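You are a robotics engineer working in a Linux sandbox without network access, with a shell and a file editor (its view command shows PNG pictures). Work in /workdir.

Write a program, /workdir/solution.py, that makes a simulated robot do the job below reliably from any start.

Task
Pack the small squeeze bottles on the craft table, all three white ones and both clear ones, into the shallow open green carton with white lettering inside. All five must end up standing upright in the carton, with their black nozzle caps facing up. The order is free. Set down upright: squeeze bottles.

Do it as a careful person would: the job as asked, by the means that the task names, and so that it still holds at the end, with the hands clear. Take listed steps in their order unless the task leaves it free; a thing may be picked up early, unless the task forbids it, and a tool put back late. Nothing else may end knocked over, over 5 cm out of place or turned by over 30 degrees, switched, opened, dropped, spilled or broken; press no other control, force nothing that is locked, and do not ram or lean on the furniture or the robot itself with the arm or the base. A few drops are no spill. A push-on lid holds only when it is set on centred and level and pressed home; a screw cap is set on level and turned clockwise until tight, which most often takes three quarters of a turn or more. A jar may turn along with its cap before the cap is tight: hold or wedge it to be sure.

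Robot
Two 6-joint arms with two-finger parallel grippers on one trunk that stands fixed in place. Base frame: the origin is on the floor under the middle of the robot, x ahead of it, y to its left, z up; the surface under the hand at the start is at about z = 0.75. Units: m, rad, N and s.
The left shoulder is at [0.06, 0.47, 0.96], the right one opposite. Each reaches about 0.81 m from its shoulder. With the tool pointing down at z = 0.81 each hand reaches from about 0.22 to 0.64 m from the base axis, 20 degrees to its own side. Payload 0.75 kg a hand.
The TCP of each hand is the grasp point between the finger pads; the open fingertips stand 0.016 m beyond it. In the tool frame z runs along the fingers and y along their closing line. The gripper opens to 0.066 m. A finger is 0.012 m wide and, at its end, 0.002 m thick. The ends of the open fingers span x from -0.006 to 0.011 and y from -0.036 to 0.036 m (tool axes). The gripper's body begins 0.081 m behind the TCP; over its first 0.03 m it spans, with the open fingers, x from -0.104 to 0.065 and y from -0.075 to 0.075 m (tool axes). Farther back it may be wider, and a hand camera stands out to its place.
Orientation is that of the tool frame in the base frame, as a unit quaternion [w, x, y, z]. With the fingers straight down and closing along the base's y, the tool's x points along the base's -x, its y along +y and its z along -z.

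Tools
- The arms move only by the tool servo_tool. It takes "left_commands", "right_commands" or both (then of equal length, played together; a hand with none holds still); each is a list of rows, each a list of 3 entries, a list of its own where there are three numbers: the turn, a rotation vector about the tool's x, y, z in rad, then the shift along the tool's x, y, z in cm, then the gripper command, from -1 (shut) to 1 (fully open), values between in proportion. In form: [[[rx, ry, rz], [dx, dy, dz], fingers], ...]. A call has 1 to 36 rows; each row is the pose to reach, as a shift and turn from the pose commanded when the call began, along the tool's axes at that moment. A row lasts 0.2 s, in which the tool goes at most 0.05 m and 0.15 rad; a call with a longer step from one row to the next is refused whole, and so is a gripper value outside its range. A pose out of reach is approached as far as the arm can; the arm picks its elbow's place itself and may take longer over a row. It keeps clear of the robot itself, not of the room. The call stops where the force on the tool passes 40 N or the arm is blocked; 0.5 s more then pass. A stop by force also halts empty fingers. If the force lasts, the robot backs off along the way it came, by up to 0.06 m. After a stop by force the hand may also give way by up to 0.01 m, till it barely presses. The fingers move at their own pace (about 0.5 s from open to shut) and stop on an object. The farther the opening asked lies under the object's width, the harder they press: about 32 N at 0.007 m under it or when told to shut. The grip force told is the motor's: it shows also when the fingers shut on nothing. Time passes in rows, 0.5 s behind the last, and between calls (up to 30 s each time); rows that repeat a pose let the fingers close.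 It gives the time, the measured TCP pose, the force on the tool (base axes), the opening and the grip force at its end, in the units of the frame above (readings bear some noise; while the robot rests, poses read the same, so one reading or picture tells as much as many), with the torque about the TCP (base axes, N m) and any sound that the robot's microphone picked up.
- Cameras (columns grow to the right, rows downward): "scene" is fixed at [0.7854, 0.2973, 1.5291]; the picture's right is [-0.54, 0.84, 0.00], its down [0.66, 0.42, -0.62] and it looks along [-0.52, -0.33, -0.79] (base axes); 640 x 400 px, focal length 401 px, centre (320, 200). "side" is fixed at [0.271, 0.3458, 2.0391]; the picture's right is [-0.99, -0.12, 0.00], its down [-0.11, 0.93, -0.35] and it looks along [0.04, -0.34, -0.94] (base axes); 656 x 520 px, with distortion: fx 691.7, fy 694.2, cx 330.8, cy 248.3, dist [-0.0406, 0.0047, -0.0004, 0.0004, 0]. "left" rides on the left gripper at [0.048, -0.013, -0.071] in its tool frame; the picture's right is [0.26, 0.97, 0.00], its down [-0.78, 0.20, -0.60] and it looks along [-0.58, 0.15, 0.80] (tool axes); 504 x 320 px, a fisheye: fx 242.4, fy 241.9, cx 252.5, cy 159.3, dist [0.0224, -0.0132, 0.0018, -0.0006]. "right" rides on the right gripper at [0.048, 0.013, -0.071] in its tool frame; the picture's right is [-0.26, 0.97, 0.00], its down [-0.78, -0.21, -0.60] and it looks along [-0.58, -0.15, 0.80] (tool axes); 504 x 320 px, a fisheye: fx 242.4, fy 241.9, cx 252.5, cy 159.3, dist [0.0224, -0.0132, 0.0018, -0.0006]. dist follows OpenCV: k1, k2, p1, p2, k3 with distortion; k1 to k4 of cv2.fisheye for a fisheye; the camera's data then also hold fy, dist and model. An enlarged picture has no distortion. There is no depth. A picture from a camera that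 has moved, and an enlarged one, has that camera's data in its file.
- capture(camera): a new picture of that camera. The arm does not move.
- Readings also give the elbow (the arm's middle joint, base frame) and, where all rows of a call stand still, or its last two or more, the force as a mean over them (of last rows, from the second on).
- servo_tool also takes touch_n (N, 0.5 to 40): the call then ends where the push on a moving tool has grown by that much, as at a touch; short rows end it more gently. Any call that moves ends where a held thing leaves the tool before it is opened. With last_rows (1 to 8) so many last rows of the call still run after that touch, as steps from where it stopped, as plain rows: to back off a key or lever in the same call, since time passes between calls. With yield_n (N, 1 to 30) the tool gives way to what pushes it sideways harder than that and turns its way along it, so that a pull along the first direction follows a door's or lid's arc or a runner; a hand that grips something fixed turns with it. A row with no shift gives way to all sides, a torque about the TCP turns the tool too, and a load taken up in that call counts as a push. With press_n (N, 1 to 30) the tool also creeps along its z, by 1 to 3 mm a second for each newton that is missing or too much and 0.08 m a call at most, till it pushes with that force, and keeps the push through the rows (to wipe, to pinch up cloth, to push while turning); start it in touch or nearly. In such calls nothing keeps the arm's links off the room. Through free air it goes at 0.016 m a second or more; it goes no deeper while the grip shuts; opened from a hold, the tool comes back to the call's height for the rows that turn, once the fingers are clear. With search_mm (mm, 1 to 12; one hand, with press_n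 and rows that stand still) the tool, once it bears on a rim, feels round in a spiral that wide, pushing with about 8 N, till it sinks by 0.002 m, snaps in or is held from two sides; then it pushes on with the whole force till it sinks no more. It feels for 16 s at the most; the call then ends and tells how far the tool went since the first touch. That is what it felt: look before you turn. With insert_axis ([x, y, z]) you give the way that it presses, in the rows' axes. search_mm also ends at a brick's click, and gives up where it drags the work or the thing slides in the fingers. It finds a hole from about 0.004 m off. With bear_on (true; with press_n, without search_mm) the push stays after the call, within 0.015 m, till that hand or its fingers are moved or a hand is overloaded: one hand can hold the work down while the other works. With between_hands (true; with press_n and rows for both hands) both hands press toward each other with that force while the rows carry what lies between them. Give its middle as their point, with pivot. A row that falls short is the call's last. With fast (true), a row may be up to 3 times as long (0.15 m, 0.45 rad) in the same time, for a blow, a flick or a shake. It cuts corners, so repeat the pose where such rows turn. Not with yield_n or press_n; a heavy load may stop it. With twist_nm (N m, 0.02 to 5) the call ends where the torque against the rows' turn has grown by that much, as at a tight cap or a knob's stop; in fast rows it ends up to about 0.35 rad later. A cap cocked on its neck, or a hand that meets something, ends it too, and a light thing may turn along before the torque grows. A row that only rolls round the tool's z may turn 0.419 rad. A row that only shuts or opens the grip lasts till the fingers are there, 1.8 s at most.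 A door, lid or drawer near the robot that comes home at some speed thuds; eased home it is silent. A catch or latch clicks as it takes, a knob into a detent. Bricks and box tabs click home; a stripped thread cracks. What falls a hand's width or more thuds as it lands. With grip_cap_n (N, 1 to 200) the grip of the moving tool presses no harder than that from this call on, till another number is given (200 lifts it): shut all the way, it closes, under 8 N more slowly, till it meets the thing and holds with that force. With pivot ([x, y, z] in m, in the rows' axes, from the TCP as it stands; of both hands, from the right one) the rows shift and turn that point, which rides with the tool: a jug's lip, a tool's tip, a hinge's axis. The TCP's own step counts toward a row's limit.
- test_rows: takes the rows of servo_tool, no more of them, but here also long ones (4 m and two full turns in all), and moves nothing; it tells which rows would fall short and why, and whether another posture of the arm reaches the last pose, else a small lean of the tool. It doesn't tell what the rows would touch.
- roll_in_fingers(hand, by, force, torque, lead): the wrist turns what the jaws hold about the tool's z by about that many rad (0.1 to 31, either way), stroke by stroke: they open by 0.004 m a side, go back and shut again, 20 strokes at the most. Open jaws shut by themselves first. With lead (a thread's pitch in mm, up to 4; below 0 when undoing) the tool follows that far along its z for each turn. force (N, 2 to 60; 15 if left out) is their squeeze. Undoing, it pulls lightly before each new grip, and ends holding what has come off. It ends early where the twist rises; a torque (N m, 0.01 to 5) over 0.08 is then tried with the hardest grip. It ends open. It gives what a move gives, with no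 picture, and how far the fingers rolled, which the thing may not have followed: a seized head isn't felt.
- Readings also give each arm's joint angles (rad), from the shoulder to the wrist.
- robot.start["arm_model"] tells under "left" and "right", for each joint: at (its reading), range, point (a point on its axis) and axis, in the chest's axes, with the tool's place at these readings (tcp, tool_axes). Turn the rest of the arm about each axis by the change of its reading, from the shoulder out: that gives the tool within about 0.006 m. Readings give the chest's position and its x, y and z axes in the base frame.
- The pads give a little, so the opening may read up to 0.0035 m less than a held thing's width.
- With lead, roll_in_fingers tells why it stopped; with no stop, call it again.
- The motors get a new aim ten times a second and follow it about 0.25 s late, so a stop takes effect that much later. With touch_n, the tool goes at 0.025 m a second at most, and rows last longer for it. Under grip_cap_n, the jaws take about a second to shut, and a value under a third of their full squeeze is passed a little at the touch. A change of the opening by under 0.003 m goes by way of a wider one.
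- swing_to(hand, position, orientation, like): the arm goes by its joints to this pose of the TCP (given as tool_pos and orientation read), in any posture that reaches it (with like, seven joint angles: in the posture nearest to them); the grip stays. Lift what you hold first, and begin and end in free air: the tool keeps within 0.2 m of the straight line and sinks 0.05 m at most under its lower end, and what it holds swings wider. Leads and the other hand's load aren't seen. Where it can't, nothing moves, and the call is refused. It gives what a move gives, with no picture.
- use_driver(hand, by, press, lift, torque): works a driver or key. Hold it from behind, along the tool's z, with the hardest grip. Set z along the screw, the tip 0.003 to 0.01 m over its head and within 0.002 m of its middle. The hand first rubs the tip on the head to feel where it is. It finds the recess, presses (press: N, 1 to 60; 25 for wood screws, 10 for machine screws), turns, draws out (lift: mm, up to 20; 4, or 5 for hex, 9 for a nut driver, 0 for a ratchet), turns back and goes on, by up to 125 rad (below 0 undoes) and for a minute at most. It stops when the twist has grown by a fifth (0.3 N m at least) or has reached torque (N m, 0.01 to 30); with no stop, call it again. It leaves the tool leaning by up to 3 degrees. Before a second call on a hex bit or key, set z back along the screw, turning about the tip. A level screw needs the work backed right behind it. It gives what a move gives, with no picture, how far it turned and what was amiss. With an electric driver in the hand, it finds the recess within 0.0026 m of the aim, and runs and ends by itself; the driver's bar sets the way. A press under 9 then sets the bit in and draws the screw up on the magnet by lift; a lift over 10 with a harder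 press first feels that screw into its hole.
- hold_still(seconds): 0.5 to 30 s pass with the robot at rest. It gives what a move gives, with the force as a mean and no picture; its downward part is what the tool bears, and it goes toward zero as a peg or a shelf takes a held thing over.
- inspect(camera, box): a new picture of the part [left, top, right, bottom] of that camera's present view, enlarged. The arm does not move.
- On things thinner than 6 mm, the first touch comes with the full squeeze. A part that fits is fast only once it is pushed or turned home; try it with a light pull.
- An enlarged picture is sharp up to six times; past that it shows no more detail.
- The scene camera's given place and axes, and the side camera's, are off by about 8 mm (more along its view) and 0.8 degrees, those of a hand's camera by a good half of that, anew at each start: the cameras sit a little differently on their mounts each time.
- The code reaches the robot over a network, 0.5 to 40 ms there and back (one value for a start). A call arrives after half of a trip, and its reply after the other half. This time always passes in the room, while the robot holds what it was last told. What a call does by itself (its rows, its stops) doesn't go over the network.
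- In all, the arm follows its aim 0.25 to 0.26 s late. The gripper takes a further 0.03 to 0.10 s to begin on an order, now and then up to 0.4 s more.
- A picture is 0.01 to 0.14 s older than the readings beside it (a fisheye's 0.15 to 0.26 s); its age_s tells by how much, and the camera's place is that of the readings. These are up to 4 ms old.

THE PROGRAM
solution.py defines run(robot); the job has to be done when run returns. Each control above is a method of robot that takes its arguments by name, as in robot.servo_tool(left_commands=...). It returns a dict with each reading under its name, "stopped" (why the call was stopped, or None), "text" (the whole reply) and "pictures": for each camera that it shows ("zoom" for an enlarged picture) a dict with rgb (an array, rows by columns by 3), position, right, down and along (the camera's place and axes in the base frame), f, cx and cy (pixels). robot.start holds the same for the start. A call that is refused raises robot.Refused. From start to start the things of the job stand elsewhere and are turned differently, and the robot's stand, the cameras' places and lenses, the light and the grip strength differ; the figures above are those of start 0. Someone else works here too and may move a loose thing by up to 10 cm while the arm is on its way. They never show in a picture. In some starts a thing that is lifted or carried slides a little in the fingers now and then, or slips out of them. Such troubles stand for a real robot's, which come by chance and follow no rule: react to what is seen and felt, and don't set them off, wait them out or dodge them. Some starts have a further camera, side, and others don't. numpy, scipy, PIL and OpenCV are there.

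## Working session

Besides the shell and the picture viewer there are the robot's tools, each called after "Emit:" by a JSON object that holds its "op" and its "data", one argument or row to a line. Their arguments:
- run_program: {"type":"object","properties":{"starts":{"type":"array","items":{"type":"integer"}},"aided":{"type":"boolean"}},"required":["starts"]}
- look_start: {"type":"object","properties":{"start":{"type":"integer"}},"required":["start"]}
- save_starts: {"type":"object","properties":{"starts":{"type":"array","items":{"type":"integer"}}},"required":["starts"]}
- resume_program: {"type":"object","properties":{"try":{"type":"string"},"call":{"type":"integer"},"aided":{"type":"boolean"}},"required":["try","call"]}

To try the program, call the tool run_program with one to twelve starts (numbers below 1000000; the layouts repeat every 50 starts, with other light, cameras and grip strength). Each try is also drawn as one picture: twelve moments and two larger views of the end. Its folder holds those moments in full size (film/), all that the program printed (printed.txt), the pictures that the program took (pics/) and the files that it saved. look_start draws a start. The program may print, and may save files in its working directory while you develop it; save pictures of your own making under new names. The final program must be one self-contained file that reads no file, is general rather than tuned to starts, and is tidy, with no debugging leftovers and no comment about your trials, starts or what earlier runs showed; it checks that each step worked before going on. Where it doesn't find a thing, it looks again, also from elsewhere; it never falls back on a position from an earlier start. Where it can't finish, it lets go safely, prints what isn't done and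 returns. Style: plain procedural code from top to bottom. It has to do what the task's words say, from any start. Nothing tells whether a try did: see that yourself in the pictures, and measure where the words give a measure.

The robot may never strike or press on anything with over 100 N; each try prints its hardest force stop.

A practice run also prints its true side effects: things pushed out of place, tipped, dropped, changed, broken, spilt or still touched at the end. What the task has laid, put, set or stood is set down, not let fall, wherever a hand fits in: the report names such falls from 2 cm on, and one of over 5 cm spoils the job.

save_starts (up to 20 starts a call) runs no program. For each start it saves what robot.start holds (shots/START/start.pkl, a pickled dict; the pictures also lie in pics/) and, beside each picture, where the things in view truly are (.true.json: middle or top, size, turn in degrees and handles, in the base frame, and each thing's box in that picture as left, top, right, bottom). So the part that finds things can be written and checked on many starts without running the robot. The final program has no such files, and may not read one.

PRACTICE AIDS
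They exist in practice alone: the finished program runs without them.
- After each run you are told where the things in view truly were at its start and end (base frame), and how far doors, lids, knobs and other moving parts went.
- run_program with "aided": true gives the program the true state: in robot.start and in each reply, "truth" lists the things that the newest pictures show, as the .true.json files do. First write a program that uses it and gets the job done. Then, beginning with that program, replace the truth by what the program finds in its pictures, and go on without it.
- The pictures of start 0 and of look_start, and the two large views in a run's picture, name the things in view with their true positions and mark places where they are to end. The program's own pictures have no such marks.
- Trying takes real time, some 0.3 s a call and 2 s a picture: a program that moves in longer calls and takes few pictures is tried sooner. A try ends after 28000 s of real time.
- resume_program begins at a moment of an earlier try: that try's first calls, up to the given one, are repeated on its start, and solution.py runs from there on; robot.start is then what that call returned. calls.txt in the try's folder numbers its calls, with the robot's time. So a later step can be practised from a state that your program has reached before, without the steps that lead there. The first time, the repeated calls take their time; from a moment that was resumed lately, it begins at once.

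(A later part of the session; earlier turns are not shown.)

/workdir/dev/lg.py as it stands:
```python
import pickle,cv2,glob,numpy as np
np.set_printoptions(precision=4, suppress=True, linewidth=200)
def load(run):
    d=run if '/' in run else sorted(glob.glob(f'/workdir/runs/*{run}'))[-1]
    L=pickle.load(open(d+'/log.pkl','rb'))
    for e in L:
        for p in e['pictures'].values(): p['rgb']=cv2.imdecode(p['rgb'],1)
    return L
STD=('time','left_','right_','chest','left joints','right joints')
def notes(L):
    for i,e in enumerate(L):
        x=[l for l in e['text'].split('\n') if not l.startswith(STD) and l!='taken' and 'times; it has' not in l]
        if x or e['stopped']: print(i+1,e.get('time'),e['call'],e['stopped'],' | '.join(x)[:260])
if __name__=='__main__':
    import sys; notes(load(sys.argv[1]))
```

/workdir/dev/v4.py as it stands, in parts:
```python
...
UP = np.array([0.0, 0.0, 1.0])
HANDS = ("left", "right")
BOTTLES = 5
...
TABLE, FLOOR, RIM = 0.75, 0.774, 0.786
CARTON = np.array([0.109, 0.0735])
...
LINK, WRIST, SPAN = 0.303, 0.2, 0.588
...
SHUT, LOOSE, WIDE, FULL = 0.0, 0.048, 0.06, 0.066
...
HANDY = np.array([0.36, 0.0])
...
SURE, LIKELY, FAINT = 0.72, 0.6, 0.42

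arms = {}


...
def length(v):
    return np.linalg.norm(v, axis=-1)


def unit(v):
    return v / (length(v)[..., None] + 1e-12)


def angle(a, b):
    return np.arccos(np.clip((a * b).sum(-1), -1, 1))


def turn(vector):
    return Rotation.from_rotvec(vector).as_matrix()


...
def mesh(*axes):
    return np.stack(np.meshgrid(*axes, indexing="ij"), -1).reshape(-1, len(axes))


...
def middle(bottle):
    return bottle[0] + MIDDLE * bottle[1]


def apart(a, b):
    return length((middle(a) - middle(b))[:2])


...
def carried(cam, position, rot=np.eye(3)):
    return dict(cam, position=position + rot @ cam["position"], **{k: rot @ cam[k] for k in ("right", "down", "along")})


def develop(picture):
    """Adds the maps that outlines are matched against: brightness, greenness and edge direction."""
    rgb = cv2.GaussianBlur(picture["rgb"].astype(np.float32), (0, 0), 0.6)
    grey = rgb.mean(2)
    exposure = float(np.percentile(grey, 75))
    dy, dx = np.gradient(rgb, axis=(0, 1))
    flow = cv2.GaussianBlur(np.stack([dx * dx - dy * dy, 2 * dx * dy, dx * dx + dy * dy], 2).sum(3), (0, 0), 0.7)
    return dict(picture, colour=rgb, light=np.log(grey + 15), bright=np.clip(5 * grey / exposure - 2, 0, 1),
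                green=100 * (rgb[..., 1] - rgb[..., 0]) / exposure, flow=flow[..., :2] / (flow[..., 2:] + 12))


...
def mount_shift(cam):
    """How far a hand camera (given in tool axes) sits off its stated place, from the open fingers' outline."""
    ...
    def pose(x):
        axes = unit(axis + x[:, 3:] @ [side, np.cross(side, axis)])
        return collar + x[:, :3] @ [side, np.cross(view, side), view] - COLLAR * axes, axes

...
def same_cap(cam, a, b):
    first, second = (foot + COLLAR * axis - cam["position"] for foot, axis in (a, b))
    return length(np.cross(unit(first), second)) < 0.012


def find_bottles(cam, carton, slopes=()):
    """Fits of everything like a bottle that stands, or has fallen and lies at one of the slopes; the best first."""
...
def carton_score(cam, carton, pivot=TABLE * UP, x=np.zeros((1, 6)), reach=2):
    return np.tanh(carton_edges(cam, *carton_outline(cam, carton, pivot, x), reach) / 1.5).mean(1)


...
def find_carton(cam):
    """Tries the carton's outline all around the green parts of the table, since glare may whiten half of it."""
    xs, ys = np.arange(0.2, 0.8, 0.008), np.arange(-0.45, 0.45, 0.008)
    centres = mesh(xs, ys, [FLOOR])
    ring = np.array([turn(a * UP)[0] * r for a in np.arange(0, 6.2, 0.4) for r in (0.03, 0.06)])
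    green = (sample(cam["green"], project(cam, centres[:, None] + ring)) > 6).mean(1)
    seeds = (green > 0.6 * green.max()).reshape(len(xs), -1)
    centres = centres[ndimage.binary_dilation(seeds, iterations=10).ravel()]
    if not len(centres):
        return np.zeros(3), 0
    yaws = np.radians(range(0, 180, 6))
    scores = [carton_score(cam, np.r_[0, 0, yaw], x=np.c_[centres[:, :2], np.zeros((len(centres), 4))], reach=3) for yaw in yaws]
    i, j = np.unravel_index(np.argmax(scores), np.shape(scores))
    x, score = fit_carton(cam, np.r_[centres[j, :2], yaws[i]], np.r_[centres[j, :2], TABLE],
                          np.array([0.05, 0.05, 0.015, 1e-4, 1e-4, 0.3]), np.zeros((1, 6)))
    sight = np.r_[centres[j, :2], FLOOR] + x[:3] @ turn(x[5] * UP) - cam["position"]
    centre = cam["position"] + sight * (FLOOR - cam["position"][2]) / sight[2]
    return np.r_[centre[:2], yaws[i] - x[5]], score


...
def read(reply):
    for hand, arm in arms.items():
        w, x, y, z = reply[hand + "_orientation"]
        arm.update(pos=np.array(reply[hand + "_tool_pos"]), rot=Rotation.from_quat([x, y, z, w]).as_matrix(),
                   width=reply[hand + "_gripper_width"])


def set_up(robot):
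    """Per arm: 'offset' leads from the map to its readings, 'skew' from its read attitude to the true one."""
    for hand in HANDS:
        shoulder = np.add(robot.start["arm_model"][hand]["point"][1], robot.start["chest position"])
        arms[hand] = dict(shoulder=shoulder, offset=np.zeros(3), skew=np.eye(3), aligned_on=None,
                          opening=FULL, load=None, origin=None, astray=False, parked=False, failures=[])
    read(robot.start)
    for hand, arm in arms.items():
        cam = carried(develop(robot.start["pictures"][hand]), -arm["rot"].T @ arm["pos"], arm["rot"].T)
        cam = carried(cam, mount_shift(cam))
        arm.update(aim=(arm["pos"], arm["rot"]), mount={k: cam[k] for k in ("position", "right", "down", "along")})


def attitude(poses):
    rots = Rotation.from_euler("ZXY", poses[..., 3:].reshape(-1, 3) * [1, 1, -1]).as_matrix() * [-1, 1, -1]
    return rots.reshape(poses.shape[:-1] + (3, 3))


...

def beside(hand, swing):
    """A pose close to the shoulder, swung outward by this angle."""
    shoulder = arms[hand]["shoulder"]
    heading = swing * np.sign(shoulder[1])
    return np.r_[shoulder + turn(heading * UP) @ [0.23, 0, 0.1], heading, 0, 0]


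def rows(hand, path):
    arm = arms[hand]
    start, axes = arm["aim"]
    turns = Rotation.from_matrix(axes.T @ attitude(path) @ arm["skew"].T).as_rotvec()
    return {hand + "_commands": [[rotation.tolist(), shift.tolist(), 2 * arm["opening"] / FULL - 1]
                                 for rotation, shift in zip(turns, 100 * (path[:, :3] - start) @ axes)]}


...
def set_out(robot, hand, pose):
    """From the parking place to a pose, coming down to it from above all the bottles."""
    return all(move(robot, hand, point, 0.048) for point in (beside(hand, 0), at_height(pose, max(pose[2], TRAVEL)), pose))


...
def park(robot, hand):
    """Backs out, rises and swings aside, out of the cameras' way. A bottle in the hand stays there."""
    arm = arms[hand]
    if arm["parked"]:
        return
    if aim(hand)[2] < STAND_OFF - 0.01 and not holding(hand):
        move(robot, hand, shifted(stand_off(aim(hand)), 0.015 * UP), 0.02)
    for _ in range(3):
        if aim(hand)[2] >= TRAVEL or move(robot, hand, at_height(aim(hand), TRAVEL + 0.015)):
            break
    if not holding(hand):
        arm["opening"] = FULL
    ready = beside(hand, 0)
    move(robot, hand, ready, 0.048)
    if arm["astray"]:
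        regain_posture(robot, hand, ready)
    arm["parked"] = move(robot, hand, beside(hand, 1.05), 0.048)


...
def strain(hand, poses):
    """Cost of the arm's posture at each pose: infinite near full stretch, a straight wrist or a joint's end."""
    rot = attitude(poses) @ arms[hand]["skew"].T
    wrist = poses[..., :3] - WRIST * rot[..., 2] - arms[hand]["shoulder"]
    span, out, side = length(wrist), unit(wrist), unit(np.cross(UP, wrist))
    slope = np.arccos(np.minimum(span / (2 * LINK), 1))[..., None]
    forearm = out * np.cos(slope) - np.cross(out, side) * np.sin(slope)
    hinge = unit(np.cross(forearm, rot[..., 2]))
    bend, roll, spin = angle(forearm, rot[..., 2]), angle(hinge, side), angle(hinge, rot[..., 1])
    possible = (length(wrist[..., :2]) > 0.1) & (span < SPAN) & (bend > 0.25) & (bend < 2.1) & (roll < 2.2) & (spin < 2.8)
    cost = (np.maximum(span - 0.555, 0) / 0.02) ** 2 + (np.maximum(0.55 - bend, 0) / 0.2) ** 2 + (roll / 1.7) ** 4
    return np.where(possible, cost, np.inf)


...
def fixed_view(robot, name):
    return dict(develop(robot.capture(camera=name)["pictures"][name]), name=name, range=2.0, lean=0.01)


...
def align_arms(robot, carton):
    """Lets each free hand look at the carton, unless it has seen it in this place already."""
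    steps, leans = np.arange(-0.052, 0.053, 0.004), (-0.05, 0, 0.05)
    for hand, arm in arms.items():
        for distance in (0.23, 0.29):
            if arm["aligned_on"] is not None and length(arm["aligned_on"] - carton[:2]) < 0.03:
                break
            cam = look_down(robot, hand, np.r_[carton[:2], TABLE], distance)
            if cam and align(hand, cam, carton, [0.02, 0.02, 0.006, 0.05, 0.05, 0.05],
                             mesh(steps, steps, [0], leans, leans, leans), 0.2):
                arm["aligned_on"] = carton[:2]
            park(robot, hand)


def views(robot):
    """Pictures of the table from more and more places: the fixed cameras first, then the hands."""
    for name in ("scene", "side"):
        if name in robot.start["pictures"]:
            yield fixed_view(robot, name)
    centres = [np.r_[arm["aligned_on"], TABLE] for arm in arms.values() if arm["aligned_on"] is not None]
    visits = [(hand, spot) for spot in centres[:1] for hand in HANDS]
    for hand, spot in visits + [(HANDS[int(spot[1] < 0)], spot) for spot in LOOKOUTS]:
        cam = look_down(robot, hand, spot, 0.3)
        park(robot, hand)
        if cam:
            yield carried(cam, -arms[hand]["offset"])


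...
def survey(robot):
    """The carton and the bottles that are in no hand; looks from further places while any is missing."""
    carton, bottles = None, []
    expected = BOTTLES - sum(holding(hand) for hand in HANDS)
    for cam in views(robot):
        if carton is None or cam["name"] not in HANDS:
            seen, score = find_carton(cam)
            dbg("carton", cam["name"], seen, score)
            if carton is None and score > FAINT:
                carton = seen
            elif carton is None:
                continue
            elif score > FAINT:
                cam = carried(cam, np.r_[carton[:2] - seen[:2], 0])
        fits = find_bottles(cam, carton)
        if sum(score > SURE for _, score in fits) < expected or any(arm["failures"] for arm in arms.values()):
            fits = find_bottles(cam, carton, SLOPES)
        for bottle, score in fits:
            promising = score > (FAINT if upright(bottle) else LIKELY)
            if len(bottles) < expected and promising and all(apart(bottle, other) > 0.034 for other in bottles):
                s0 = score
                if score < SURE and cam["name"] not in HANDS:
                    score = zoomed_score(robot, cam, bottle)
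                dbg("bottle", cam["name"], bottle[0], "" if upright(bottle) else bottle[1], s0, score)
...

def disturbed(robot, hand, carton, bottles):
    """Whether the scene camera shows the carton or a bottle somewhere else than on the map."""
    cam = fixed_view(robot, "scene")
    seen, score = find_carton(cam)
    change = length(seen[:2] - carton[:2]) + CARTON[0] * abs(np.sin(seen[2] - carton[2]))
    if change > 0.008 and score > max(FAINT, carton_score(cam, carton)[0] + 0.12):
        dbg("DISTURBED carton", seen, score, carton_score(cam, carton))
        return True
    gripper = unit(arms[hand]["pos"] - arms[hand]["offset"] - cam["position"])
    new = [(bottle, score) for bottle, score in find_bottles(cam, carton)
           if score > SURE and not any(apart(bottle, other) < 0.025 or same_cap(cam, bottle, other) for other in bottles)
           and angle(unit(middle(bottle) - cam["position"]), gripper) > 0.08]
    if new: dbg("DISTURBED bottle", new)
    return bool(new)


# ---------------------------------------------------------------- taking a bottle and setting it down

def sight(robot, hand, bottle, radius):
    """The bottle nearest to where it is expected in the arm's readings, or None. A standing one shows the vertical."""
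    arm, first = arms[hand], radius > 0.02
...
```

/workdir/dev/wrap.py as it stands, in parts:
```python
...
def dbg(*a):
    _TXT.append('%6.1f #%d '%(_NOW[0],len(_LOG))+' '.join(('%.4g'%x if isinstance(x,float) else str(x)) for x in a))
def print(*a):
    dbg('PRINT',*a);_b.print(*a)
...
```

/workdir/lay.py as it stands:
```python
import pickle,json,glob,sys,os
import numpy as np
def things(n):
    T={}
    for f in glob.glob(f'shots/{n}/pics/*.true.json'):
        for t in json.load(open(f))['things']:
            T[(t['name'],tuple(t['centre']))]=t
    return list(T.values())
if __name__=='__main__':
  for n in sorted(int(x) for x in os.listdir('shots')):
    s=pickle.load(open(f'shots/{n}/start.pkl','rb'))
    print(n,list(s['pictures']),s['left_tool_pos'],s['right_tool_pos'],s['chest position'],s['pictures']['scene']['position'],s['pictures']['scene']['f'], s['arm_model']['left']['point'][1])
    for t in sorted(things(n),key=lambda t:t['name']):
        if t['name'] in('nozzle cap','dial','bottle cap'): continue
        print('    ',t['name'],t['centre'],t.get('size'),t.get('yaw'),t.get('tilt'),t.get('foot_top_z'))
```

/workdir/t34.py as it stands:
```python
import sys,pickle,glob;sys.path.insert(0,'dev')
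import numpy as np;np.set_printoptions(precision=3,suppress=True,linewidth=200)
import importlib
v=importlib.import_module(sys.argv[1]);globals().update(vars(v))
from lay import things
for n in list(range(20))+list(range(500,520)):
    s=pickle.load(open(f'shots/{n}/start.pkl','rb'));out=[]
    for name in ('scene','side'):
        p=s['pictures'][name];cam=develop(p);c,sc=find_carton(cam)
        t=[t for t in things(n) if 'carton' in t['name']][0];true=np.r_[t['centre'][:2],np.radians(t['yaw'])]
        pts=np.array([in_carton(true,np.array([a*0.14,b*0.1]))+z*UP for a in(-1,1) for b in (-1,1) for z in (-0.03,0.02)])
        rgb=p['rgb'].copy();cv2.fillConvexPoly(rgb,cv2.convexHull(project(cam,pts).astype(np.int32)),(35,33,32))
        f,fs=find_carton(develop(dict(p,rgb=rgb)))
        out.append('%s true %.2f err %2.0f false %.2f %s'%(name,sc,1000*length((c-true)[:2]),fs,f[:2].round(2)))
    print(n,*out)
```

```bash
cd /workdir; cp dev/v4.py dev/v5.py; cat > /tmp/ed5.py <<'E'
s=open('dev/v5.py').read()
def rep(a,b,n=1):
    global s
    assert s.count(a)==n,(s.count(a),a)
    s=s.replace(a,b)
def cut(a,b,new):
    global s
    i=s.index(a);j=s.index(b,i);s=s[:i]+new+s[j:]
rep('''arms = {}
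''','''# The state of each arm, and the place of each fixed camera on the map.
arms, eyes = {}, {}
''')
rep('''def develop(picture):''','''def placement(cam):
    return {k: cam[k] for k in ("position", "right", "down", "along")}


def develop(picture):''')
rep('''xs, ys = np.arange(0.2, 0.8, 0.008), np.arange(-0.45, 0.45, 0.008)''','''xs, ys = np.arange(0.2, 0.7, 0.008), np.arange(-0.36, 0.36, 0.008)''')
rep('''    centres = centres[ndimage.binary_dilation(seeds, iterations=10).ravel()]
''','''    near = length(centres[:, :2] - HANDY) < 0.36
    centres = centres[ndimage.binary_dilation(seeds, iterations=10).ravel() & near]
''')
rep('''    """Tries the carton's outline all around the green parts of the table, since glare may whiten half of it."""''',
'''    """Tries the carton's outline all around the green parts within reach, since glare may whiten half of it."""''')
cut('def set_up(robot):','def attitude(poses):','''def set_up(robot):
    """Per arm: 'offset' leads from the map to its readings, 'skew' from its read attitude to the true one."""
    pictures = robot.start["pictures"]
    eyes.update({name: placement(pictures[name]) for name in ("scene", "side") if name in pictures})
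    for hand in HANDS:
        shoulder = np.add(robot.start["arm_model"][hand]["point"][1], robot.start["chest position"])
        arms[hand] = dict(shoulder=shoulder, offset=np.zeros(3), skew=np.eye(3), aligned_on=None,
                          opening=FULL, load=None, origin=None, astray=False, parked=False, failures=[])
    read(robot.start)
    for hand, arm in arms.items():
        cam = carried(develop(pictures[hand]), -arm["rot"].T @ arm["pos"], arm["rot"].T)
        arm.update(aim=(arm["pos"], arm["rot"]), mount=placement(carried(cam, mount_shift(cam))))


''')
cut('def beside(hand, swing):','def rows(hand, path):','''def beside(hand, swing=0.0, reach=0.23):
    """A pose near the shoulder, swung outward by this angle."""
    shoulder = arms[hand]["shoulder"]
    heading = swing * np.sign(shoulder[1])
    return np.r_[shoulder + turn(heading * UP) @ [reach, 0, 0.1], heading, 0, 0]


def forearm(wrist):
    """The forearm's direction, with the elbow up and the wrist at this place relative to the shoulder."""
    out, slope = unit(wrist), np.arccos(np.minimum(length(wrist) / (2 * LINK), 1))[..., None]
    return out * np.cos(slope) - np.cross(out, unit(np.cross(UP, wrist))) * np.sin(slope)


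def parking_place(hand):
    """The pose beside the shoulder in which the arm hides least of the table from the scene camera."""
    shoulder, eye = arms[hand]["shoulder"], eyes["scene"]["position"]
    rays = unit(mesh(np.linspace(0.2, 0.62, 8), np.linspace(-0.36, 0.4, 13), [TABLE, TABLE + 0.1]) - eye)

    def hidden(pose):
        wrist = pose[:3] + WRIST * UP
        joints = np.array([shoulder, wrist - LINK * forearm(wrist - shoulder), wrist, pose[:3]]) - eye
        links = np.linspace(joints[:-1], joints[1:], 8).reshape(-1, 3)
        return ((length(np.cross(rays[:, None], links)) < 0.075) & (rays @ links.T > 0)).any(1).sum()

    return min((beside(hand, swing, reach) for swing in (1.05, 1.6) for reach in (0.23, 0.4)), key=hidden)


''')
s=s.replace('beside(hand, 0)','beside(hand)')
rep('''beside(hand, 1.05), 0.048)''','''parking_place(hand), 0.048)''')
cut('''    span, out, side = length(wrist)''','''    possible = (length(wrist''','''    span, link = length(wrist), forearm(wrist)
    hinge = unit(np.cross(link, rot[..., 2]))
    bend, roll, spin = angle(link, rot[..., 2]), angle(hinge, unit(np.cross(UP, wrist))), angle(hinge, rot[..., 1])
''')
rep('''name=name, range=2.0, lean=0.01)
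''','''name=name, range=2.0, lean=0.01, **eyes[name])
''')
cut('def views(robot):','    centres = [np.r_[arm["aligned_on"]','''def locate_carton(cams):
    """The carton as the first camera with a clear view shows it, or None. The others are moved to agree with it."""
    sightings = [find_carton(cam) for cam in cams]
    dbg("carton", *[x for cam, (seen, score) in zip(cams, sightings) for x in (cam["name"], seen, float(score))])
    carton, best = max(sightings, key=lambda sighting: min(sighting[1], LIKELY))
    for cam, (seen, score) in zip(cams, sightings):
        if cam["name"] in eyes and score > FAINT and length(seen[:2] - carton[:2]) < 0.06:
            rot = turn(((carton[2] - seen[2] + np.pi / 2) % np.pi - np.pi / 2) * UP)
            cam.update(carried(cam, np.r_[carton[:2], 0] - rot @ np.r_[seen[:2], 0], rot))
            eyes[cam["name"]] = placement(cam)
    return carton if best > FAINT else None


def lookouts(robot):
    """The hands' pictures of the carton, then of more and more of the table."""
''')
cut('''    carton, bottles = None, []
    expected''','''        fits = find_bottles(cam, carton)
''','''    cams = [fixed_view(robot, name) for name in eyes]
    carton, bottles = locate_carton(cams), []
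    expected = BOTTLES - sum(map(holding, HANDS))
    for cam in itertools.chain(cams, lookouts(robot)):
        if carton is None and cam["name"] in HANDS:
            carton = locate_carton([cam])
        if carton is None:
            continue
''')
rep('''leans, leans, leans), 0.2):''','''leans, leans, leans), 0.35):''')
cut('def disturbed(robot','# ---------------------------------------------------------------- taking','''def disturbed(robot, hand, carton, bottles):
    """Whether a fixed camera shows the carton or a bottle somewhere else than on the map."""
    for name in eyes:
        cam = fixed_view(robot, name)
        (seen, score), unmoved = find_carton(cam), carton_score(cam, carton)[0]
        change = length(seen[:2] - carton[:2]) + CARTON[0] * abs(np.sin(seen[2] - carton[2]))
        gripper = unit(arms[hand]["pos"] - arms[hand]["offset"] - cam["position"])
        new = [bottle for bottle, fit in find_bottles(cam, carton)
               if fit > SURE and angle(unit(middle(bottle) - cam["position"]), gripper) > 0.08
               and not any(apart(bottle, other) < 0.025 or same_cap(cam, bottle, other) for other in bottles)]
        dbg("watch", name, 1000 * change, float(score), float(unmoved), new or "")
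        if new or (change > 0.01 and score > max(FAINT, unmoved + 0.12)):
            dbg("DISTURBED", seen)
            return True
        if unmoved > FAINT:
            break
    return False


''')
open('dev/v5.py','w').write(s)
E
python3 /tmp/ed5.py && cat > t37.py <<'E'
import sys,pickle,time;sys.path.insert(0,'dev')
import numpy as np;np.set_printoptions(precision=3,suppress=True,linewidth=200)
import v5
from v5 import *
from lay import things
v5.dbg=lambda *a:None
for n in map(int,sys.argv[1:]):
    class R:
        start=pickle.load(open(f'shots/{n}/start.pkl','rb'));Refused=KeyError
        def capture(camera): return R.start
    set_up(R);T=things(n)
    cams=[fixed_view(R,k) for k in eyes];c=locate_carton(cams)
    F=[[b for b,s in find_bottles(cam,c) if s>SURE] for cam in cams]
    d=[round(1000*min(apart(b,a) for a in F[0])) for b in F[1]]
    t=[t for t in T if 'carton' in t['name']][0]
    print(n,(1000*(c[:2]-t['centre'][:2])).round(),len(F[0]),d,['%.2f'%carton_score(cam,c)[0] for cam in cams],[parking_place(h)[:2].round(2).tolist() for h in HANDS])
E
python3 t37.py $(seq 0 19) > o0.txt & python3 t37.py $(seq 500 519) > o1.txt; wait; cat o0.txt o1.txt
```

```text
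0 [ -0. -10.] 5 [2, 2, 6, 4, 6] ['0.90', '0.86'] [[0.17, 0.67], [0.17, -0.67]]
1 [-16.   9.] 5 [5, 9, 3, 11] ['0.88', '0.78'] [[0.17, 0.67], [0.17, -0.67]]
2 [-1. 10.] 5 [2, 0, 5] ['0.93', '0.66'] [[0.17, 0.67], [0.17, -0.67]]
3 [-6.  4.] 5 [2, 2, 2, 1, 2] ['0.94', '0.68'] [[0.17, 0.67], [0.17, -0.67]]
4 [-2. -8.] 5 [5, 3, 2, 5, 4] ['0.91', '0.49'] [[0.17, 0.67], [0.17, -0.67]]
5 [-6. -1.] 5 [2, 2, 2, 4, 5] ['0.85', '0.62'] [[0.17, 0.67], [0.17, -0.67]]
6 [-11.   6.] 5 [2, 5, 4, 1, 1] ['0.79', '0.55'] [[0.17, 0.67], [0.17, -0.67]]
7 [17.  3.] 5 [4, 3, 6, 4, 4] ['0.96', '0.72'] [[0.17, 0.67], [0.17, -0.67]]
8 [-8.  8.] 5 [2, 3, 2, 2, 4] ['0.88', '0.67'] [[0.17, 0.67], [0.17, -0.67]]
9 [9. 7.] 4 [255, 2, 1, 3] ['0.93', '0.73'] [[0.17, 0.67], [0.17, -0.67]]
10 [-1. -6.] 5 [2, 2, 5, 3] ['0.82', '0.75'] [[0.17, 0.67], [0.17, -0.67]]
11 [4. 3.] 5 [2, 1, 1, 1, 1] ['0.65', '0.92'] [[0.17, 0.67], [0.17, -0.67]]
12 [  5. -14.] 5 [5, 4, 5, 5] ['0.90', '0.94'] [[0.17, 0.67], [0.17, -0.67]]
13 [21. -5.] 5 [2, 4, 1, 2] ['0.86', '0.61'] [[0.17, 0.67], [0.17, -0.67]]
14 [-1.  1.] 3 [154, 8, 3, 4, 77] ['0.93', '0.66'] [[0.17, 0.67], [0.17, -0.67]]
15 [21. -9.] 4 [11, 172, 15] ['0.83', '0.60'] [[0.17, 0.67], [0.17, -0.67]]
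16 [15. -8.] 5 [3, 1, 1] ['0.82', '0.91'] [[0.17, 0.67], [0.17, -0.67]]
17 [-15. -13.] 5 [3, 1, 1, 7, 4] ['0.72', '0.95'] [[0.17, 0.67], [0.17, -0.67]]
18 [18.  3.] 5 [1, 1, 1] ['0.85', '0.78'] [[0.17, 0.67], [0.17, -0.67]]
19 [  0. -19.] 5 [3, 4, 2, 4] ['0.91', '0.48'] [[0.17, 0.67], [0.17, -0.67]]
500 [-13.  -3.] 5 [8, 11] ['0.69', '0.50'] [[0.17, 0.67], [0.26, -0.82]]
501 [-11.  17.] 5 [2, 5, 5, 1] ['0.82', '0.92'] [[0.17, 0.67], [0.17, -0.67]]
502 [-13.   7.] 5 [5, 5, 7] ['0.87', '0.61'] [[0.17, 0.67], [0.17, -0.67]]
503 [12. -0.] 5 [4, 6, 3, 5, 6] ['0.82', '0.49'] [[0.05, 0.87], [0.17, -0.67]]
504 [17. 27.] 4 [6, 6, 5, 203, 7] ['0.82', '0.79'] [[0.17, 0.67], [0.17, -0.67]]
505 [-19.   6.] 5 [2, 2, 1, 2] ['0.94', '0.69'] [[0.17, 0.67], [0.17, -0.67]]
506 [3. 8.] 5 [1, 3, 2, 2] ['0.91', '0.67'] [[0.17, 0.67], [0.17, -0.67]]
507 [-5.  5.] 5 [1, 3, 3, 3] ['0.92', '0.65'] [[0.17, 0.67], [0.17, -0.67]]
508 [-1.  6.] 5 [5, 5, 4, 5] ['0.75', '0.60'] [[0.17, 0.67], [0.17, -0.67]]
509 [ -3. -28.] 5 [26, 29, 27, 33, 26] ['0.91', '0.02'] [[0.17, 0.67], [0.17, -0.67]]
510 [-3.  7.] 5 [2, 5, 3, 3] ['0.63', '0.85'] [[0.26, 0.82], [0.17, -0.67]]
511 [10. -4.] 5 [1, 1, 1, 2] ['0.82', '0.96'] [[0.17, 0.67], [0.17, -0.67]]
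512 [ 6. 13.] 5 [4, 3, 5, 4, 2] ['0.92', '0.74'] [[0.17, 0.67], [0.17, -0.67]]
513 [-9. -1.] 5 [4, 5] ['0.78', '0.96'] [[0.17, 0.67], [0.17, -0.67]]
514 [2. 7.] 3 [150, 0, 84, 7, 5] ['0.93', '0.67'] [[0.17, 0.67], [0.17, -0.67]]
515 [-2.  9.] 4 [175, 3, 1, 1] ['0.94', '0.93'] [[0.17, 0.67], [0.17, -0.67]]
516 [7. 8.] 4 [2, 1, 127, 0, 3] ['0.85', '0.81'] [[0.17, 0.67], [0.05, -0.7]]
517 [ 6. 31.] 5 [3, 0, 2, 6, 9] ['0.91', '0.86'] [[0.17, 0.67], [0.17, -0.67]]
518 [15. -0.] 5 [3, 1, 4, 2, 2] ['0.94', '0.54'] [[0.17, 0.67], [0.17, -0.67]]
519 [21.  6.] 5 [5, 4, 3] ['0.78', '0.59'] [[0.17, 0.67], [0.05, -0.87]]
```

```bash
cd /workdir; python3 - <<'E'
s=open('dev/v5.py').read()
a='''    near = length(centres[:, :2] - HANDY) < 0.36
    centres = centres[ndimage.binary_dilation(seeds, iterations=10).ravel() & near]
'''
assert a in s
s=s.replace(a,'''    centres = centres[ndimage.binary_dilation(seeds, iterations=10).ravel()]
''')
open('dev/v5.py','w').write(s)
E
python3 t34.py v5 | awk '{print $4,$8,$9,$10; }' | sort -k2,2nr | head -4 &
python3 - <<'E'
import sys;sys.path.insert(0,'dev')
from v5 import *
from lg import load
L=load('012_start209');o=[]
for i,e in enumerate(L):
    if 'scene' in e['pictures'] and e['call']=='capture' and i%2==1:
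        c,s=find_carton(develop(e['pictures']['scene']));o.append('%d:(%.2f %.2f) %.2f'%(i+1,c[0],c[1],s))
print(*o,sep='  ')
E
wait
cat > dev/noside.py <<'E'

# ---- dev: no side camera
_run2=run
def run(robot):
    robot.start['pictures'].pop('side',None)
    _run2(robot)
E
cat dev/v5.py dev/wrap.py dev/noside.py > solution.py
```

```text
6:(0.31 0.05) 0.50  62:(0.31 0.05) 0.80  64:(0.31 0.05) 0.69  104:(0.31 0.05) 0.55  124:(0.31 0.05) 0.54  136:(0.31 0.05) 0.54  162:(0.31 0.06) 0.53  164:(0.31 0.06) 0.57  178:(0.31 0.06) 0.51  212:(0.31 0.06) 0.48  260:(0.31 0.06) 0.52  270:(0.31 0.06) 0.45  314:(0.31 0.06) 0.49  354:(0.31 0.06) 0.50  356:(0.31 0.06) 0.44  378:(0.31 0.06) 0.50  380:(0.31 0.06) 0.40  384:(0.31 0.06) 0.48  398:(0.31 0.06) 0.46  400:(0.31 0.06) 0.25  404:(0.31 0.06) 0.48  436:(0.31 0.06) 0.50  438:(0.31 0.06) 0.41  442:(0.31 0.06) 0.48  456:(0.31 0.06) 0.50  458:(0.31 0.06) 0.33  462:(0.31 0.06) 0.48  476:(0.31 0.06) 0.51  478:(0.31 0.06) 0.35  482:(0.31 0.06) 0.48
0.80 0.41 [ 0.56
0.75 0.38 [ 0.58
0.89 0.37 [ 0.58
0.82 0.36 [ 0.61
```

Emit:
{"op": "run_program", "data": {
  "starts": [209,500,503,510,516,519,506,504],
  "aided": true
}}

```text
start 209: the program ran to its end; ended at 361 s after 237 calls; force stops 0; side effects: none; picture: runs/014_start209/film.png
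truly, at the start (base frame, m): white squeeze bottle middle [0.524, -0.017, 0.794], turned 45.0 degrees; green paint carton middle [0.332, 0.056, 0.768], turned -90.0 degrees; clear squeeze bottle middle [0.504, 0.18, 0.794], turned -100.0 degrees; white squeeze bottle middle [0.506, -0.142, 0.794], turned 144.0 degrees; white squeeze bottle middle [0.376, 0.244, 0.794], turned -167.0 degrees; clear squeeze bottle middle [0.251, -0.143, 0.794], turned -63.0 degrees; nozzle cap middle [0.376, 0.244, 0.85], turned -167.0 degrees; nozzle cap middle [0.504, 0.18, 0.85], turned -100.0 degrees; nozzle cap middle [0.251, -0.143, 0.85], turned -63.0 degrees; nozzle cap middle [0.506, -0.142, 0.85], turned 144.0 degrees; nozzle cap middle [0.524, -0.017, 0.85], turned 45.0 degrees; work card middle [0.53, 0.32, 0.75], turned -90.0 degrees; rubber stamp middle [0.64, 0.3, 0.786], turned -90.0 degrees; spare palette middle [0.555, -0.265, 0.756], turned 180.0 degrees; blue ink pad middle [0.682, 0.195, 0.756], turned -90.0 degrees; dial middle [0.5, -0.42, 0.798], turned to 0.0 degrees (shut 0.0, open 355.0)
truly, at the end (base frame, m): white squeeze bottle middle [0.368, 0.014, 0.818], turned 104.0 degrees; green paint carton middle [0.333, 0.056, 0.768], turned -90.0 degrees; clear squeeze bottle middle [0.305, 0.123, 0.818], turned -108.0 degrees; white squeeze bottle middle [0.301, 0.06, 0.818], turned 174.0 degrees; white squeeze bottle middle [0.367, 0.1, 0.818], turned 178.0 degrees; clear squeeze bottle middle [0.304, -0.008, 0.818], turned -31.0 degrees; stoneware jar middle [0.505, -0.57, 0.802], turned 180.0 degrees
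truly, parts that move: dial turns from 0 (shut) to 355 (open) degrees: 0 at the start, 0 to 0 on the way, 0 at the end; dryer switch slides from 0 (shut) to 12 (open) mm: -0 at the start, -0 to -0 on the way, -0 at the end
All 5 bottles stand upright in the carton.

start 500: the program ran to its end; ended at 612 s after 428 calls; force stops 0; side effects: dropper tipped; dropper was dropped, not set down; picture: runs/014_start500/film.png
truly, at the start (base frame, m): white squeeze bottle middle [0.418, -0.248, 0.794], turned -172.0 degrees; green paint carton middle [0.548, 0.026, 0.768], turned 95.0 degrees; clear squeeze bottle middle [0.414, 0.125, 0.794], turned -29.0 degrees; white squeeze bottle middle [0.277, -0.226, 0.794], turned 92.0 degrees; white squeeze bottle middle [0.31, 0.067, 0.794], turned 116.0 degrees; clear squeeze bottle middle [0.42, -0.159, 0.794], turned 145.0 degrees; nozzle cap middle [0.418, -0.248, 0.85], turned -172.0 degrees; nozzle cap middle [0.42, -0.159, 0.85], turned 145.0 degrees; nozzle cap middle [0.31, 0.067, 0.85], turned 116.0 degrees; nozzle cap middle [0.277, -0.226, 0.85], turned 92.0 degrees; nozzle cap middle [0.414, 0.125, 0.85], turned -29.0 degrees; spare palette middle [0.555, -0.315, 0.756], turned 180.0 degrees; dial middle [0.5, -0.47, 0.798], turned to 0.0 degrees (shut 0.0, open 355.0); work card middle [0.53, 0.27, 0.75], turned -90.0 degrees; kitchen timer middle [0.5, -0.47, 0.767], turned -90.0 degrees; bottle cap middle [0.673, -0.464, 0.945], turned 170.0 degrees
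truly, at the end (base frame, m): white squeeze bottle middle [0.592, -0.035, 0.818], turned 102.0 degrees; green paint carton middle [0.549, 0.026, 0.768], turned 95.0 degrees; clear squeeze bottle middle [0.51, 0.088, 0.818], turned -40.0 degrees; white squeeze bottle middle [0.524, 0.029, 0.818], turned 33.0 degrees; white squeeze bottle middle [0.573, 0.094, 0.818], turned 95.0 degrees; clear squeeze bottle middle [0.365, -0.158, 0.767], turned -64.0 degrees; used round brush middle [0.259, -1.101, 0.841], turned -180.0 degrees; used flat brush middle [0.255, -1.11, 0.846], turned 180.0 degrees; used filbert brush middle [0.262, -1.119, 0.836], turned 180.0 degrees; brown brush pot middle [0.28, -1.11, 0.802], turned 180.0 degrees; stoneware jar middle [0.505, -0.62, 0.802], turned 180.0 degrees; small painted cloth middle [0.585, -0.862, 0.751], its own corners [[0.725, -0.805, 0.75], [0.479, -0.753, 0.751], [0.445, -0.919, 0.75], [0.69, -0.971, 0.75]], 100% lying open; mug lid middle [0.633, -0.626, 0.88], turned 180.0 degrees; blue brush middle [0.549, -0.995, 0.753], turned 7.0 degrees
truly, parts that move: dial turns from 0 (shut) to 355 (open) degrees: 0 at the start, 0 to 0 on the way, 0 at the end; dryer switch slides from 0 (shut) to 12 (open) mm: -0 at the start, -0 to -0 on the way, -0 at the end
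Not done: 4 of 5 bottles stand in the carton; 0 stand outside it, 1 lie on their side and 0 were not seen.

start 503: the program ran to its end; ended at 380 s after 236 calls; force stops 0; side effects: none; picture: runs/014_start503/film.png
truly, at the start (base frame, m): white squeeze bottle middle [0.314, -0.059, 0.794], turned -83.0 degrees; green paint carton middle [0.49, -0.033, 0.768], turned 178.0 degrees; clear squeeze bottle middle [0.481, 0.219, 0.794], turned -179.0 degrees; white squeeze bottle middle [0.312, -0.284, 0.794], turned 129.0 degrees; white squeeze bottle middle [0.304, 0.168, 0.794], turned -176.0 degrees; clear squeeze bottle middle [0.238, -0.14, 0.794], turned 118.0 degrees; nozzle cap middle [0.304, 0.168, 0.85], turned -176.0 degrees; nozzle cap middle [0.314, -0.059, 0.85], turned -83.0 degrees; nozzle cap middle [0.312, -0.284, 0.85], turned 129.0 degrees; nozzle cap middle [0.238, -0.14, 0.85], turned 118.0 degrees; nozzle cap middle [0.481, 0.219, 0.85], turned -179.0 degrees; spare palette middle [0.505, -0.265, 0.756], turned 180.0 degrees; dial middle [0.45, -0.42, 0.798], turned to 0.0 degrees (shut 0.0, open 355.0); kitchen timer middle [0.45, -0.42, 0.767], turned -90.0 degrees; bottle cap middle [0.623, -0.414, 0.945], turned 170.0 degrees; work card middle [0.48, 0.32, 0.75], turned -90.0 degrees
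truly, at the end (base frame, m): white squeeze bottle middle [0.495, -0.059, 0.818], turned -68.0 degrees; green paint carton middle [0.491, -0.033, 0.768], turned 178.0 degrees; clear squeeze bottle middle [0.521, -0.005, 0.818], turned -150.0 degrees; white squeeze bottle middle [0.563, -0.064, 0.818], turned 86.0 degrees; white squeeze bottle middle [0.426, 0.001, 0.818], turned 122.0 degrees; clear squeeze bottle middle [0.425, -0.061, 0.818], turned 149.0 degrees; stoneware jar middle [0.455, -0.57, 0.802], turned 180.0 degrees; used round brush middle [0.209, -1.051, 0.841], turned -180.0 degrees; dial middle [0.45, -0.42, 0.798], turned to 0.0 degrees (shut 0.0, open 355.0)
truly, parts that move: dial turns from 0 (shut) to 355 (open) degrees: 0 at the start, 0 to 0 on the way, 0 at the end; dryer switch slides from 0 (shut) to 12 (open) mm: -0 at the start, -0 to -0 on the way, -0 at the end
All 5 bottles stand upright in the carton.

start 510: the program ran to its end; ended at 414 s after 261 calls; force stops 0; side effects: none; picture: runs/014_start510/film.png
truly, at the start (base frame, m): white squeeze bottle middle [0.373, -0.053, 0.794], turned -111.0 degrees; green paint carton middle [0.421, 0.165, 0.768], turned 19.0 degrees; clear squeeze bottle middle [0.413, 0.41, 0.794], turned 83.0 degrees; white squeeze bottle middle [0.319, -0.171, 0.794], turned -16.0 degrees; white squeeze bottle middle [0.312, 0.397, 0.794], turned 43.0 degrees; clear squeeze bottle middle [0.223, 0.061, 0.794], turned 147.0 degrees; nozzle cap middle [0.373, -0.053, 0.85], turned -111.0 degrees; nozzle cap middle [0.413, 0.41, 0.85], turned 83.0 degrees; nozzle cap middle [0.312, 0.397, 0.85], turned 43.0 degrees; nozzle cap middle [0.223, 0.061, 0.85], turned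 147.0 degrees; nozzle cap middle [0.319, -0.171, 0.85], turned -16.0 degrees; work card middle [0.48, 0.37, 0.75], turned -90.0 degrees; rubber stamp middle [0.59, 0.35, 0.786], turned -90.0 degrees; hair dryer cord middle [0.554, 0.49, 0.769]; hair dryer plug middle [0.475, 0.6, 0.802], turned 0.0 degrees; spare palette middle [0.505, -0.215, 0.756], turned 180.0 degrees
truly, at the end (base frame, m): white squeeze bottle middle [0.48, 0.215, 0.818], turned -111.0 degrees; green paint carton middle [0.423, 0.164, 0.768], turned 19.0 degrees; clear squeeze bottle middle [0.502, 0.151, 0.818], turned 87.0 degrees; white squeeze bottle middle [0.366, 0.113, 0.818], turned -50.0 degrees; white squeeze bottle middle [0.435, 0.131, 0.818], turned 51.0 degrees; clear squeeze bottle middle [0.369, 0.177, 0.818], turned 109.0 degrees; used round brush middle [0.209, -1.001, 0.841], turned -180.0 degrees; hair dryer plug middle [0.475, 0.6, 0.802], turned 0.0 degrees; stoneware jar middle [0.455, -0.52, 0.802], turned 180.0 degrees; used filbert brush middle [0.212, -1.019, 0.836], turned 180.0 degrees; brown brush pot middle [0.23, -1.01, 0.802], turned 180.0 degrees
truly, parts that move: dial turns from 0 (shut) to 355 (open) degrees: 0 at the start, 0 to 0 on the way, 0 at the end; dryer switch slides from 0 (shut) to 12 (open) mm: -0 at the start, -0 to -0 on the way, -0 at the end; dryer fan turns from 0 (shut) to 360 (open) degrees: -0.1 at the start, -0.1 to -0.1 on the way, -0.1 at the end
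All 5 bottles stand upright in the carton.

start 516: the program ran to its end; ended at 388 s after 248 calls; force stops 0; side effects: medium tipped; medium was dropped, not set down; white squeeze bottle was let fall 15 cm into its place; picture: runs/014_start516/film.png
truly, at the start (base frame, m): white squeeze bottle middle [0.509, -0.105, 0.794], turned -82.0 degrees; green paint carton middle [0.453, 0.056, 0.768], turned 146.0 degrees; clear squeeze bottle middle [0.369, 0.303, 0.794], turned -30.0 degrees; white squeeze bottle middle [0.243, -0.163, 0.794], turned -55.0 degrees; white squeeze bottle middle [0.253, 0.258, 0.794], turned -166.0 degrees; clear squeeze bottle middle [0.388, -0.141, 0.794], turned -75.0 degrees; nozzle cap middle [0.369, 0.303, 0.85], turned -30.0 degrees; nozzle cap middle [0.253, 0.258, 0.85], turned -166.0 degrees; work card middle [0.48, 0.32, 0.75], turned -90.0 degrees; stoneware jar middle [0.455, -0.57, 0.802], turned -180.0 degrees; mug lid middle [0.583, -0.576, 0.88], turned -180.0 degrees; rubber stamp middle [0.59, 0.3, 0.786], turned -90.0 degrees; bottle cap middle [0.673, -0.623, 0.959], turned 168.0 degrees; blue ink pad middle [0.632, 0.195, 0.756], turned -90.0 degrees; nozzle cap middle [0.509, -0.105, 0.85], turned -82.0 degrees; nozzle cap middle [0.388, -0.141, 0.85], turned -75.0 degrees
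truly, at the end (base frame, m): white squeeze bottle middle [0.477, 0.004, 0.818], turned -83.0 degrees; green paint carton middle [0.453, 0.056, 0.768], turned 146.0 degrees; clear squeeze bottle middle [0.419, 0.119, 0.818], turned -62.0 degrees; white squeeze bottle middle [0.204, -0.12, 0.767], turned -157.0 degrees; white squeeze bottle middle [0.478, 0.082, 0.818], turned 136.0 degrees; clear squeeze bottle middle [0.38, 0.066, 0.818], turned -31.0 degrees; hair dryer plug middle [0.475, 0.55, 0.802], turned 0.0 degrees; used round brush middle [0.21, -1.051, 0.841], turned -180.0 degrees
truly, parts that move: dial turns from 0 (shut) to 355 (open) degrees: 0 at the start, 0 to 0 on the way, 0 at the end; dryer fan turns from 0 (shut) to 360 (open) degrees: -0.1 at the start, -0.1 to -0.1 on the way, -0.1 at the end; dryer switch slides from 0 (shut) to 12 (open) mm: -0 at the start, -0 to -0 on the way, -0 at the end
Not done: 4 of 5 bottles stand in the carton; 0 stand outside it, 1 lie on their side and 0 were not seen.

start 519: the program ran to its end; ended at 348 s after 233 calls; force stops 0; side effects: none; picture: runs/014_start519/film.png
truly, at the start (base frame, m): white squeeze bottle middle [0.348, -0.13, 0.794], turned -27.0 degrees; green paint carton middle [0.527, -0.024, 0.768], turned 89.0 degrees; clear squeeze bottle middle [0.464, 0.164, 0.794], turned -45.0 degrees; white squeeze bottle middle [0.412, -0.243, 0.794], turned 96.0 degrees; white squeeze bottle middle [0.266, 0.15, 0.794], turned 37.0 degrees; clear squeeze bottle middle [0.29, -0.214, 0.794], turned 165.0 degrees; nozzle cap middle [0.348, -0.13, 0.85], turned -27.0 degrees; nozzle cap middle [0.412, -0.243, 0.85], turned 96.0 degrees; nozzle cap middle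 [0.29, -0.214, 0.85], turned 165.0 degrees; nozzle cap middle [0.266, 0.15, 0.85], turned 37.0 degrees; nozzle cap middle [0.464, 0.164, 0.85], turned -45.0 degrees; spare palette middle [0.555, -0.315, 0.756], turned 180.0 degrees; work card middle [0.53, 0.27, 0.75], turned -90.0 degrees; dial middle [0.5, -0.47, 0.798], turned to 0.0 degrees (shut 0.0, open 355.0); kitchen timer middle [0.5, -0.47, 0.767], turned -90.0 degrees; bottle cap middle [0.673, -0.464, 0.945], turned 170.0 degrees
truly, at the end (base frame, m): white squeeze bottle middle [0.496, -0.024, 0.818], turned 0.0 degrees; green paint carton middle [0.527, -0.024, 0.768], turned 89.0 degrees; clear squeeze bottle middle [0.493, 0.035, 0.818], turned -21.0 degrees; white squeeze bottle middle [0.499, -0.09, 0.818], turned 74.0 degrees; white squeeze bottle middle [0.552, 0.018, 0.818], turned 128.0 degrees; clear squeeze bottle middle [0.563, -0.069, 0.818], turned -141.0 degrees
truly, parts that move: dial turns from 0 (shut) to 355 (open) degrees: 0 at the start, 0 to 0 on the way, 0 at the end; dryer switch slides from 0 (shut) to 12 (open) mm: -0 at the start, -0 to -0 on the way, -0 at the end
All 5 bottles stand upright in the carton.

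start 506: the program ran to its end; ended at 324 s after 244 calls; force stops 0; side effects: none; picture: runs/014_start506/film.png
truly, at the start (base frame, m): white squeeze bottle middle [0.382, -0.237, 0.794], turned -180.0 degrees; green paint carton middle [0.45, 0.041, 0.768], turned -132.0 degrees; clear squeeze bottle middle [0.39, 0.337, 0.794], turned 134.0 degrees; white squeeze bottle middle [0.327, -0.131, 0.794], turned 3.0 degrees; white squeeze bottle middle [0.276, 0.295, 0.794], turned -150.0 degrees; clear squeeze bottle middle [0.243, -0.04, 0.794], turned 65.0 degrees; nozzle cap middle [0.327, -0.131, 0.85], turned 3.0 degrees; nozzle cap middle [0.243, -0.04, 0.85], turned 65.0 degrees; nozzle cap middle [0.382, -0.237, 0.85], turned -180.0 degrees; nozzle cap middle [0.276, 0.295, 0.85], turned -150.0 degrees; nozzle cap middle [0.39, 0.337, 0.85], turned 134.0 degrees; spare palette middle [0.505, -0.265, 0.756], turned 180.0 degrees; work card middle [0.48, 0.32, 0.75], turned -90.0 degrees; dial middle [0.45, -0.42, 0.798], turned to 0.0 degrees (shut 0.0, open 355.0); rubber stamp middle [0.59, 0.3, 0.786], turned -90.0 degrees; kitchen timer middle [0.45, -0.42, 0.767], turned -90.0 degrees
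truly, at the end (base frame, m): white squeeze bottle middle [0.482, 0.018, 0.818], turned 132.0 degrees; green paint carton middle [0.451, 0.04, 0.768], turned -132.0 degrees; clear squeeze bottle middle [0.454, 0.103, 0.818], turned 65.0 degrees; white squeeze bottle middle [0.435, -0.032, 0.818], turned -27.0 degrees; white squeeze bottle middle [0.523, 0.071, 0.818], turned 127.0 degrees; clear squeeze bottle middle [0.381, 0.013, 0.818], turned 18.0 degrees; stoneware jar middle [0.455, -0.57, 0.802], turned -180.0 degrees; hair dryer plug middle [0.475, 0.55, 0.802], turned 0.0 degrees; used round brush middle [0.21, -1.051, 0.841], turned -180.0 degrees
truly, parts that move: dial turns from 0 (shut) to 355 (open) degrees: 0 at the start, 0 to 0 on the way, 0 at the end; dryer switch slides from 0 (shut) to 12 (open) mm: -0 at the start, -0 to -0 on the way, -0 at the end; dryer fan turns from 0 (shut) to 360 (open) degrees: -0.1 at the start, -0.1 to -0.1 on the way, -0.1 at the end
All 5 bottles stand upright in the carton.

start 504: the program ran to its end; ended at 494 s after 304 calls; force stops 0; side effects: none; picture: runs/014_start504/film.png
truly, at the start (base frame, m): white squeeze bottle middle [0.587, -0.235, 0.794], turned 142.0 degrees; green paint carton middle [0.57, -0.007, 0.768], turned 113.0 degrees; clear squeeze bottle middle [0.424, 0.196, 0.794], turned 100.0 degrees; white squeeze bottle middle [0.386, -0.214, 0.794], turned -94.0 degrees; white squeeze bottle middle [0.384, 0.135, 0.794], turned -137.0 degrees; clear squeeze bottle middle [0.271, -0.245, 0.794], turned -25.0 degrees; nozzle cap middle [0.384, 0.135, 0.85], turned -137.0 degrees; nozzle cap middle [0.424, 0.196, 0.85], turned 100.0 degrees; nozzle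 cap middle [0.386, -0.214, 0.85], turned -94.0 degrees; work card middle [0.58, 0.22, 0.75], turned -90.0 degrees; nozzle cap middle [0.271, -0.245, 0.85], turned -25.0 degrees; stoneware jar middle [0.555, -0.67, 0.802], turned 180.0 degrees; rubber stamp middle [0.69, 0.2, 0.786], turned -90.0 degrees; nozzle cap middle [0.587, -0.235, 0.85], turned 142.0 degrees; dial middle [0.55, -0.52, 0.798], turned to 0.0 degrees (shut 0.0, open 355.0); mug lid middle [0.683, -0.676, 0.88], turned 180.0 degrees
truly, at the end (base frame, m): white squeeze bottle middle [0.569, -0.082, 0.818], turned 141.0 degrees; green paint carton middle [0.571, -0.007, 0.768], turned 113.0 degrees; clear squeeze bottle middle [0.578, 0.069, 0.818], turned 154.0 degrees; white squeeze bottle middle [0.546, -0.017, 0.818], turned -46.0 degrees; white squeeze bottle middle [0.526, 0.038, 0.818], turned -165.0 degrees; clear squeeze bottle middle [0.632, -0.056, 0.818], turned -99.0 degrees
truly, parts that move: dial turns from 0 (shut) to 355 (open) degrees: 0 at the start, 0 to 0 on the way, 0 at the end; dryer switch slides from 0 (shut) to 12 (open) mm: -0 at the start, -0 to -0 on the way, -0 at the end; dryer fan turns from 0 (shut) to 360 (open) degrees: -0.1 at the start, -0.1 to -0.1 on the way, -0.1 at the end
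Not done: 4 of 5 bottles stand in the carton; 1 stand outside it, 0 lie on their side and 0 were not seen.
```

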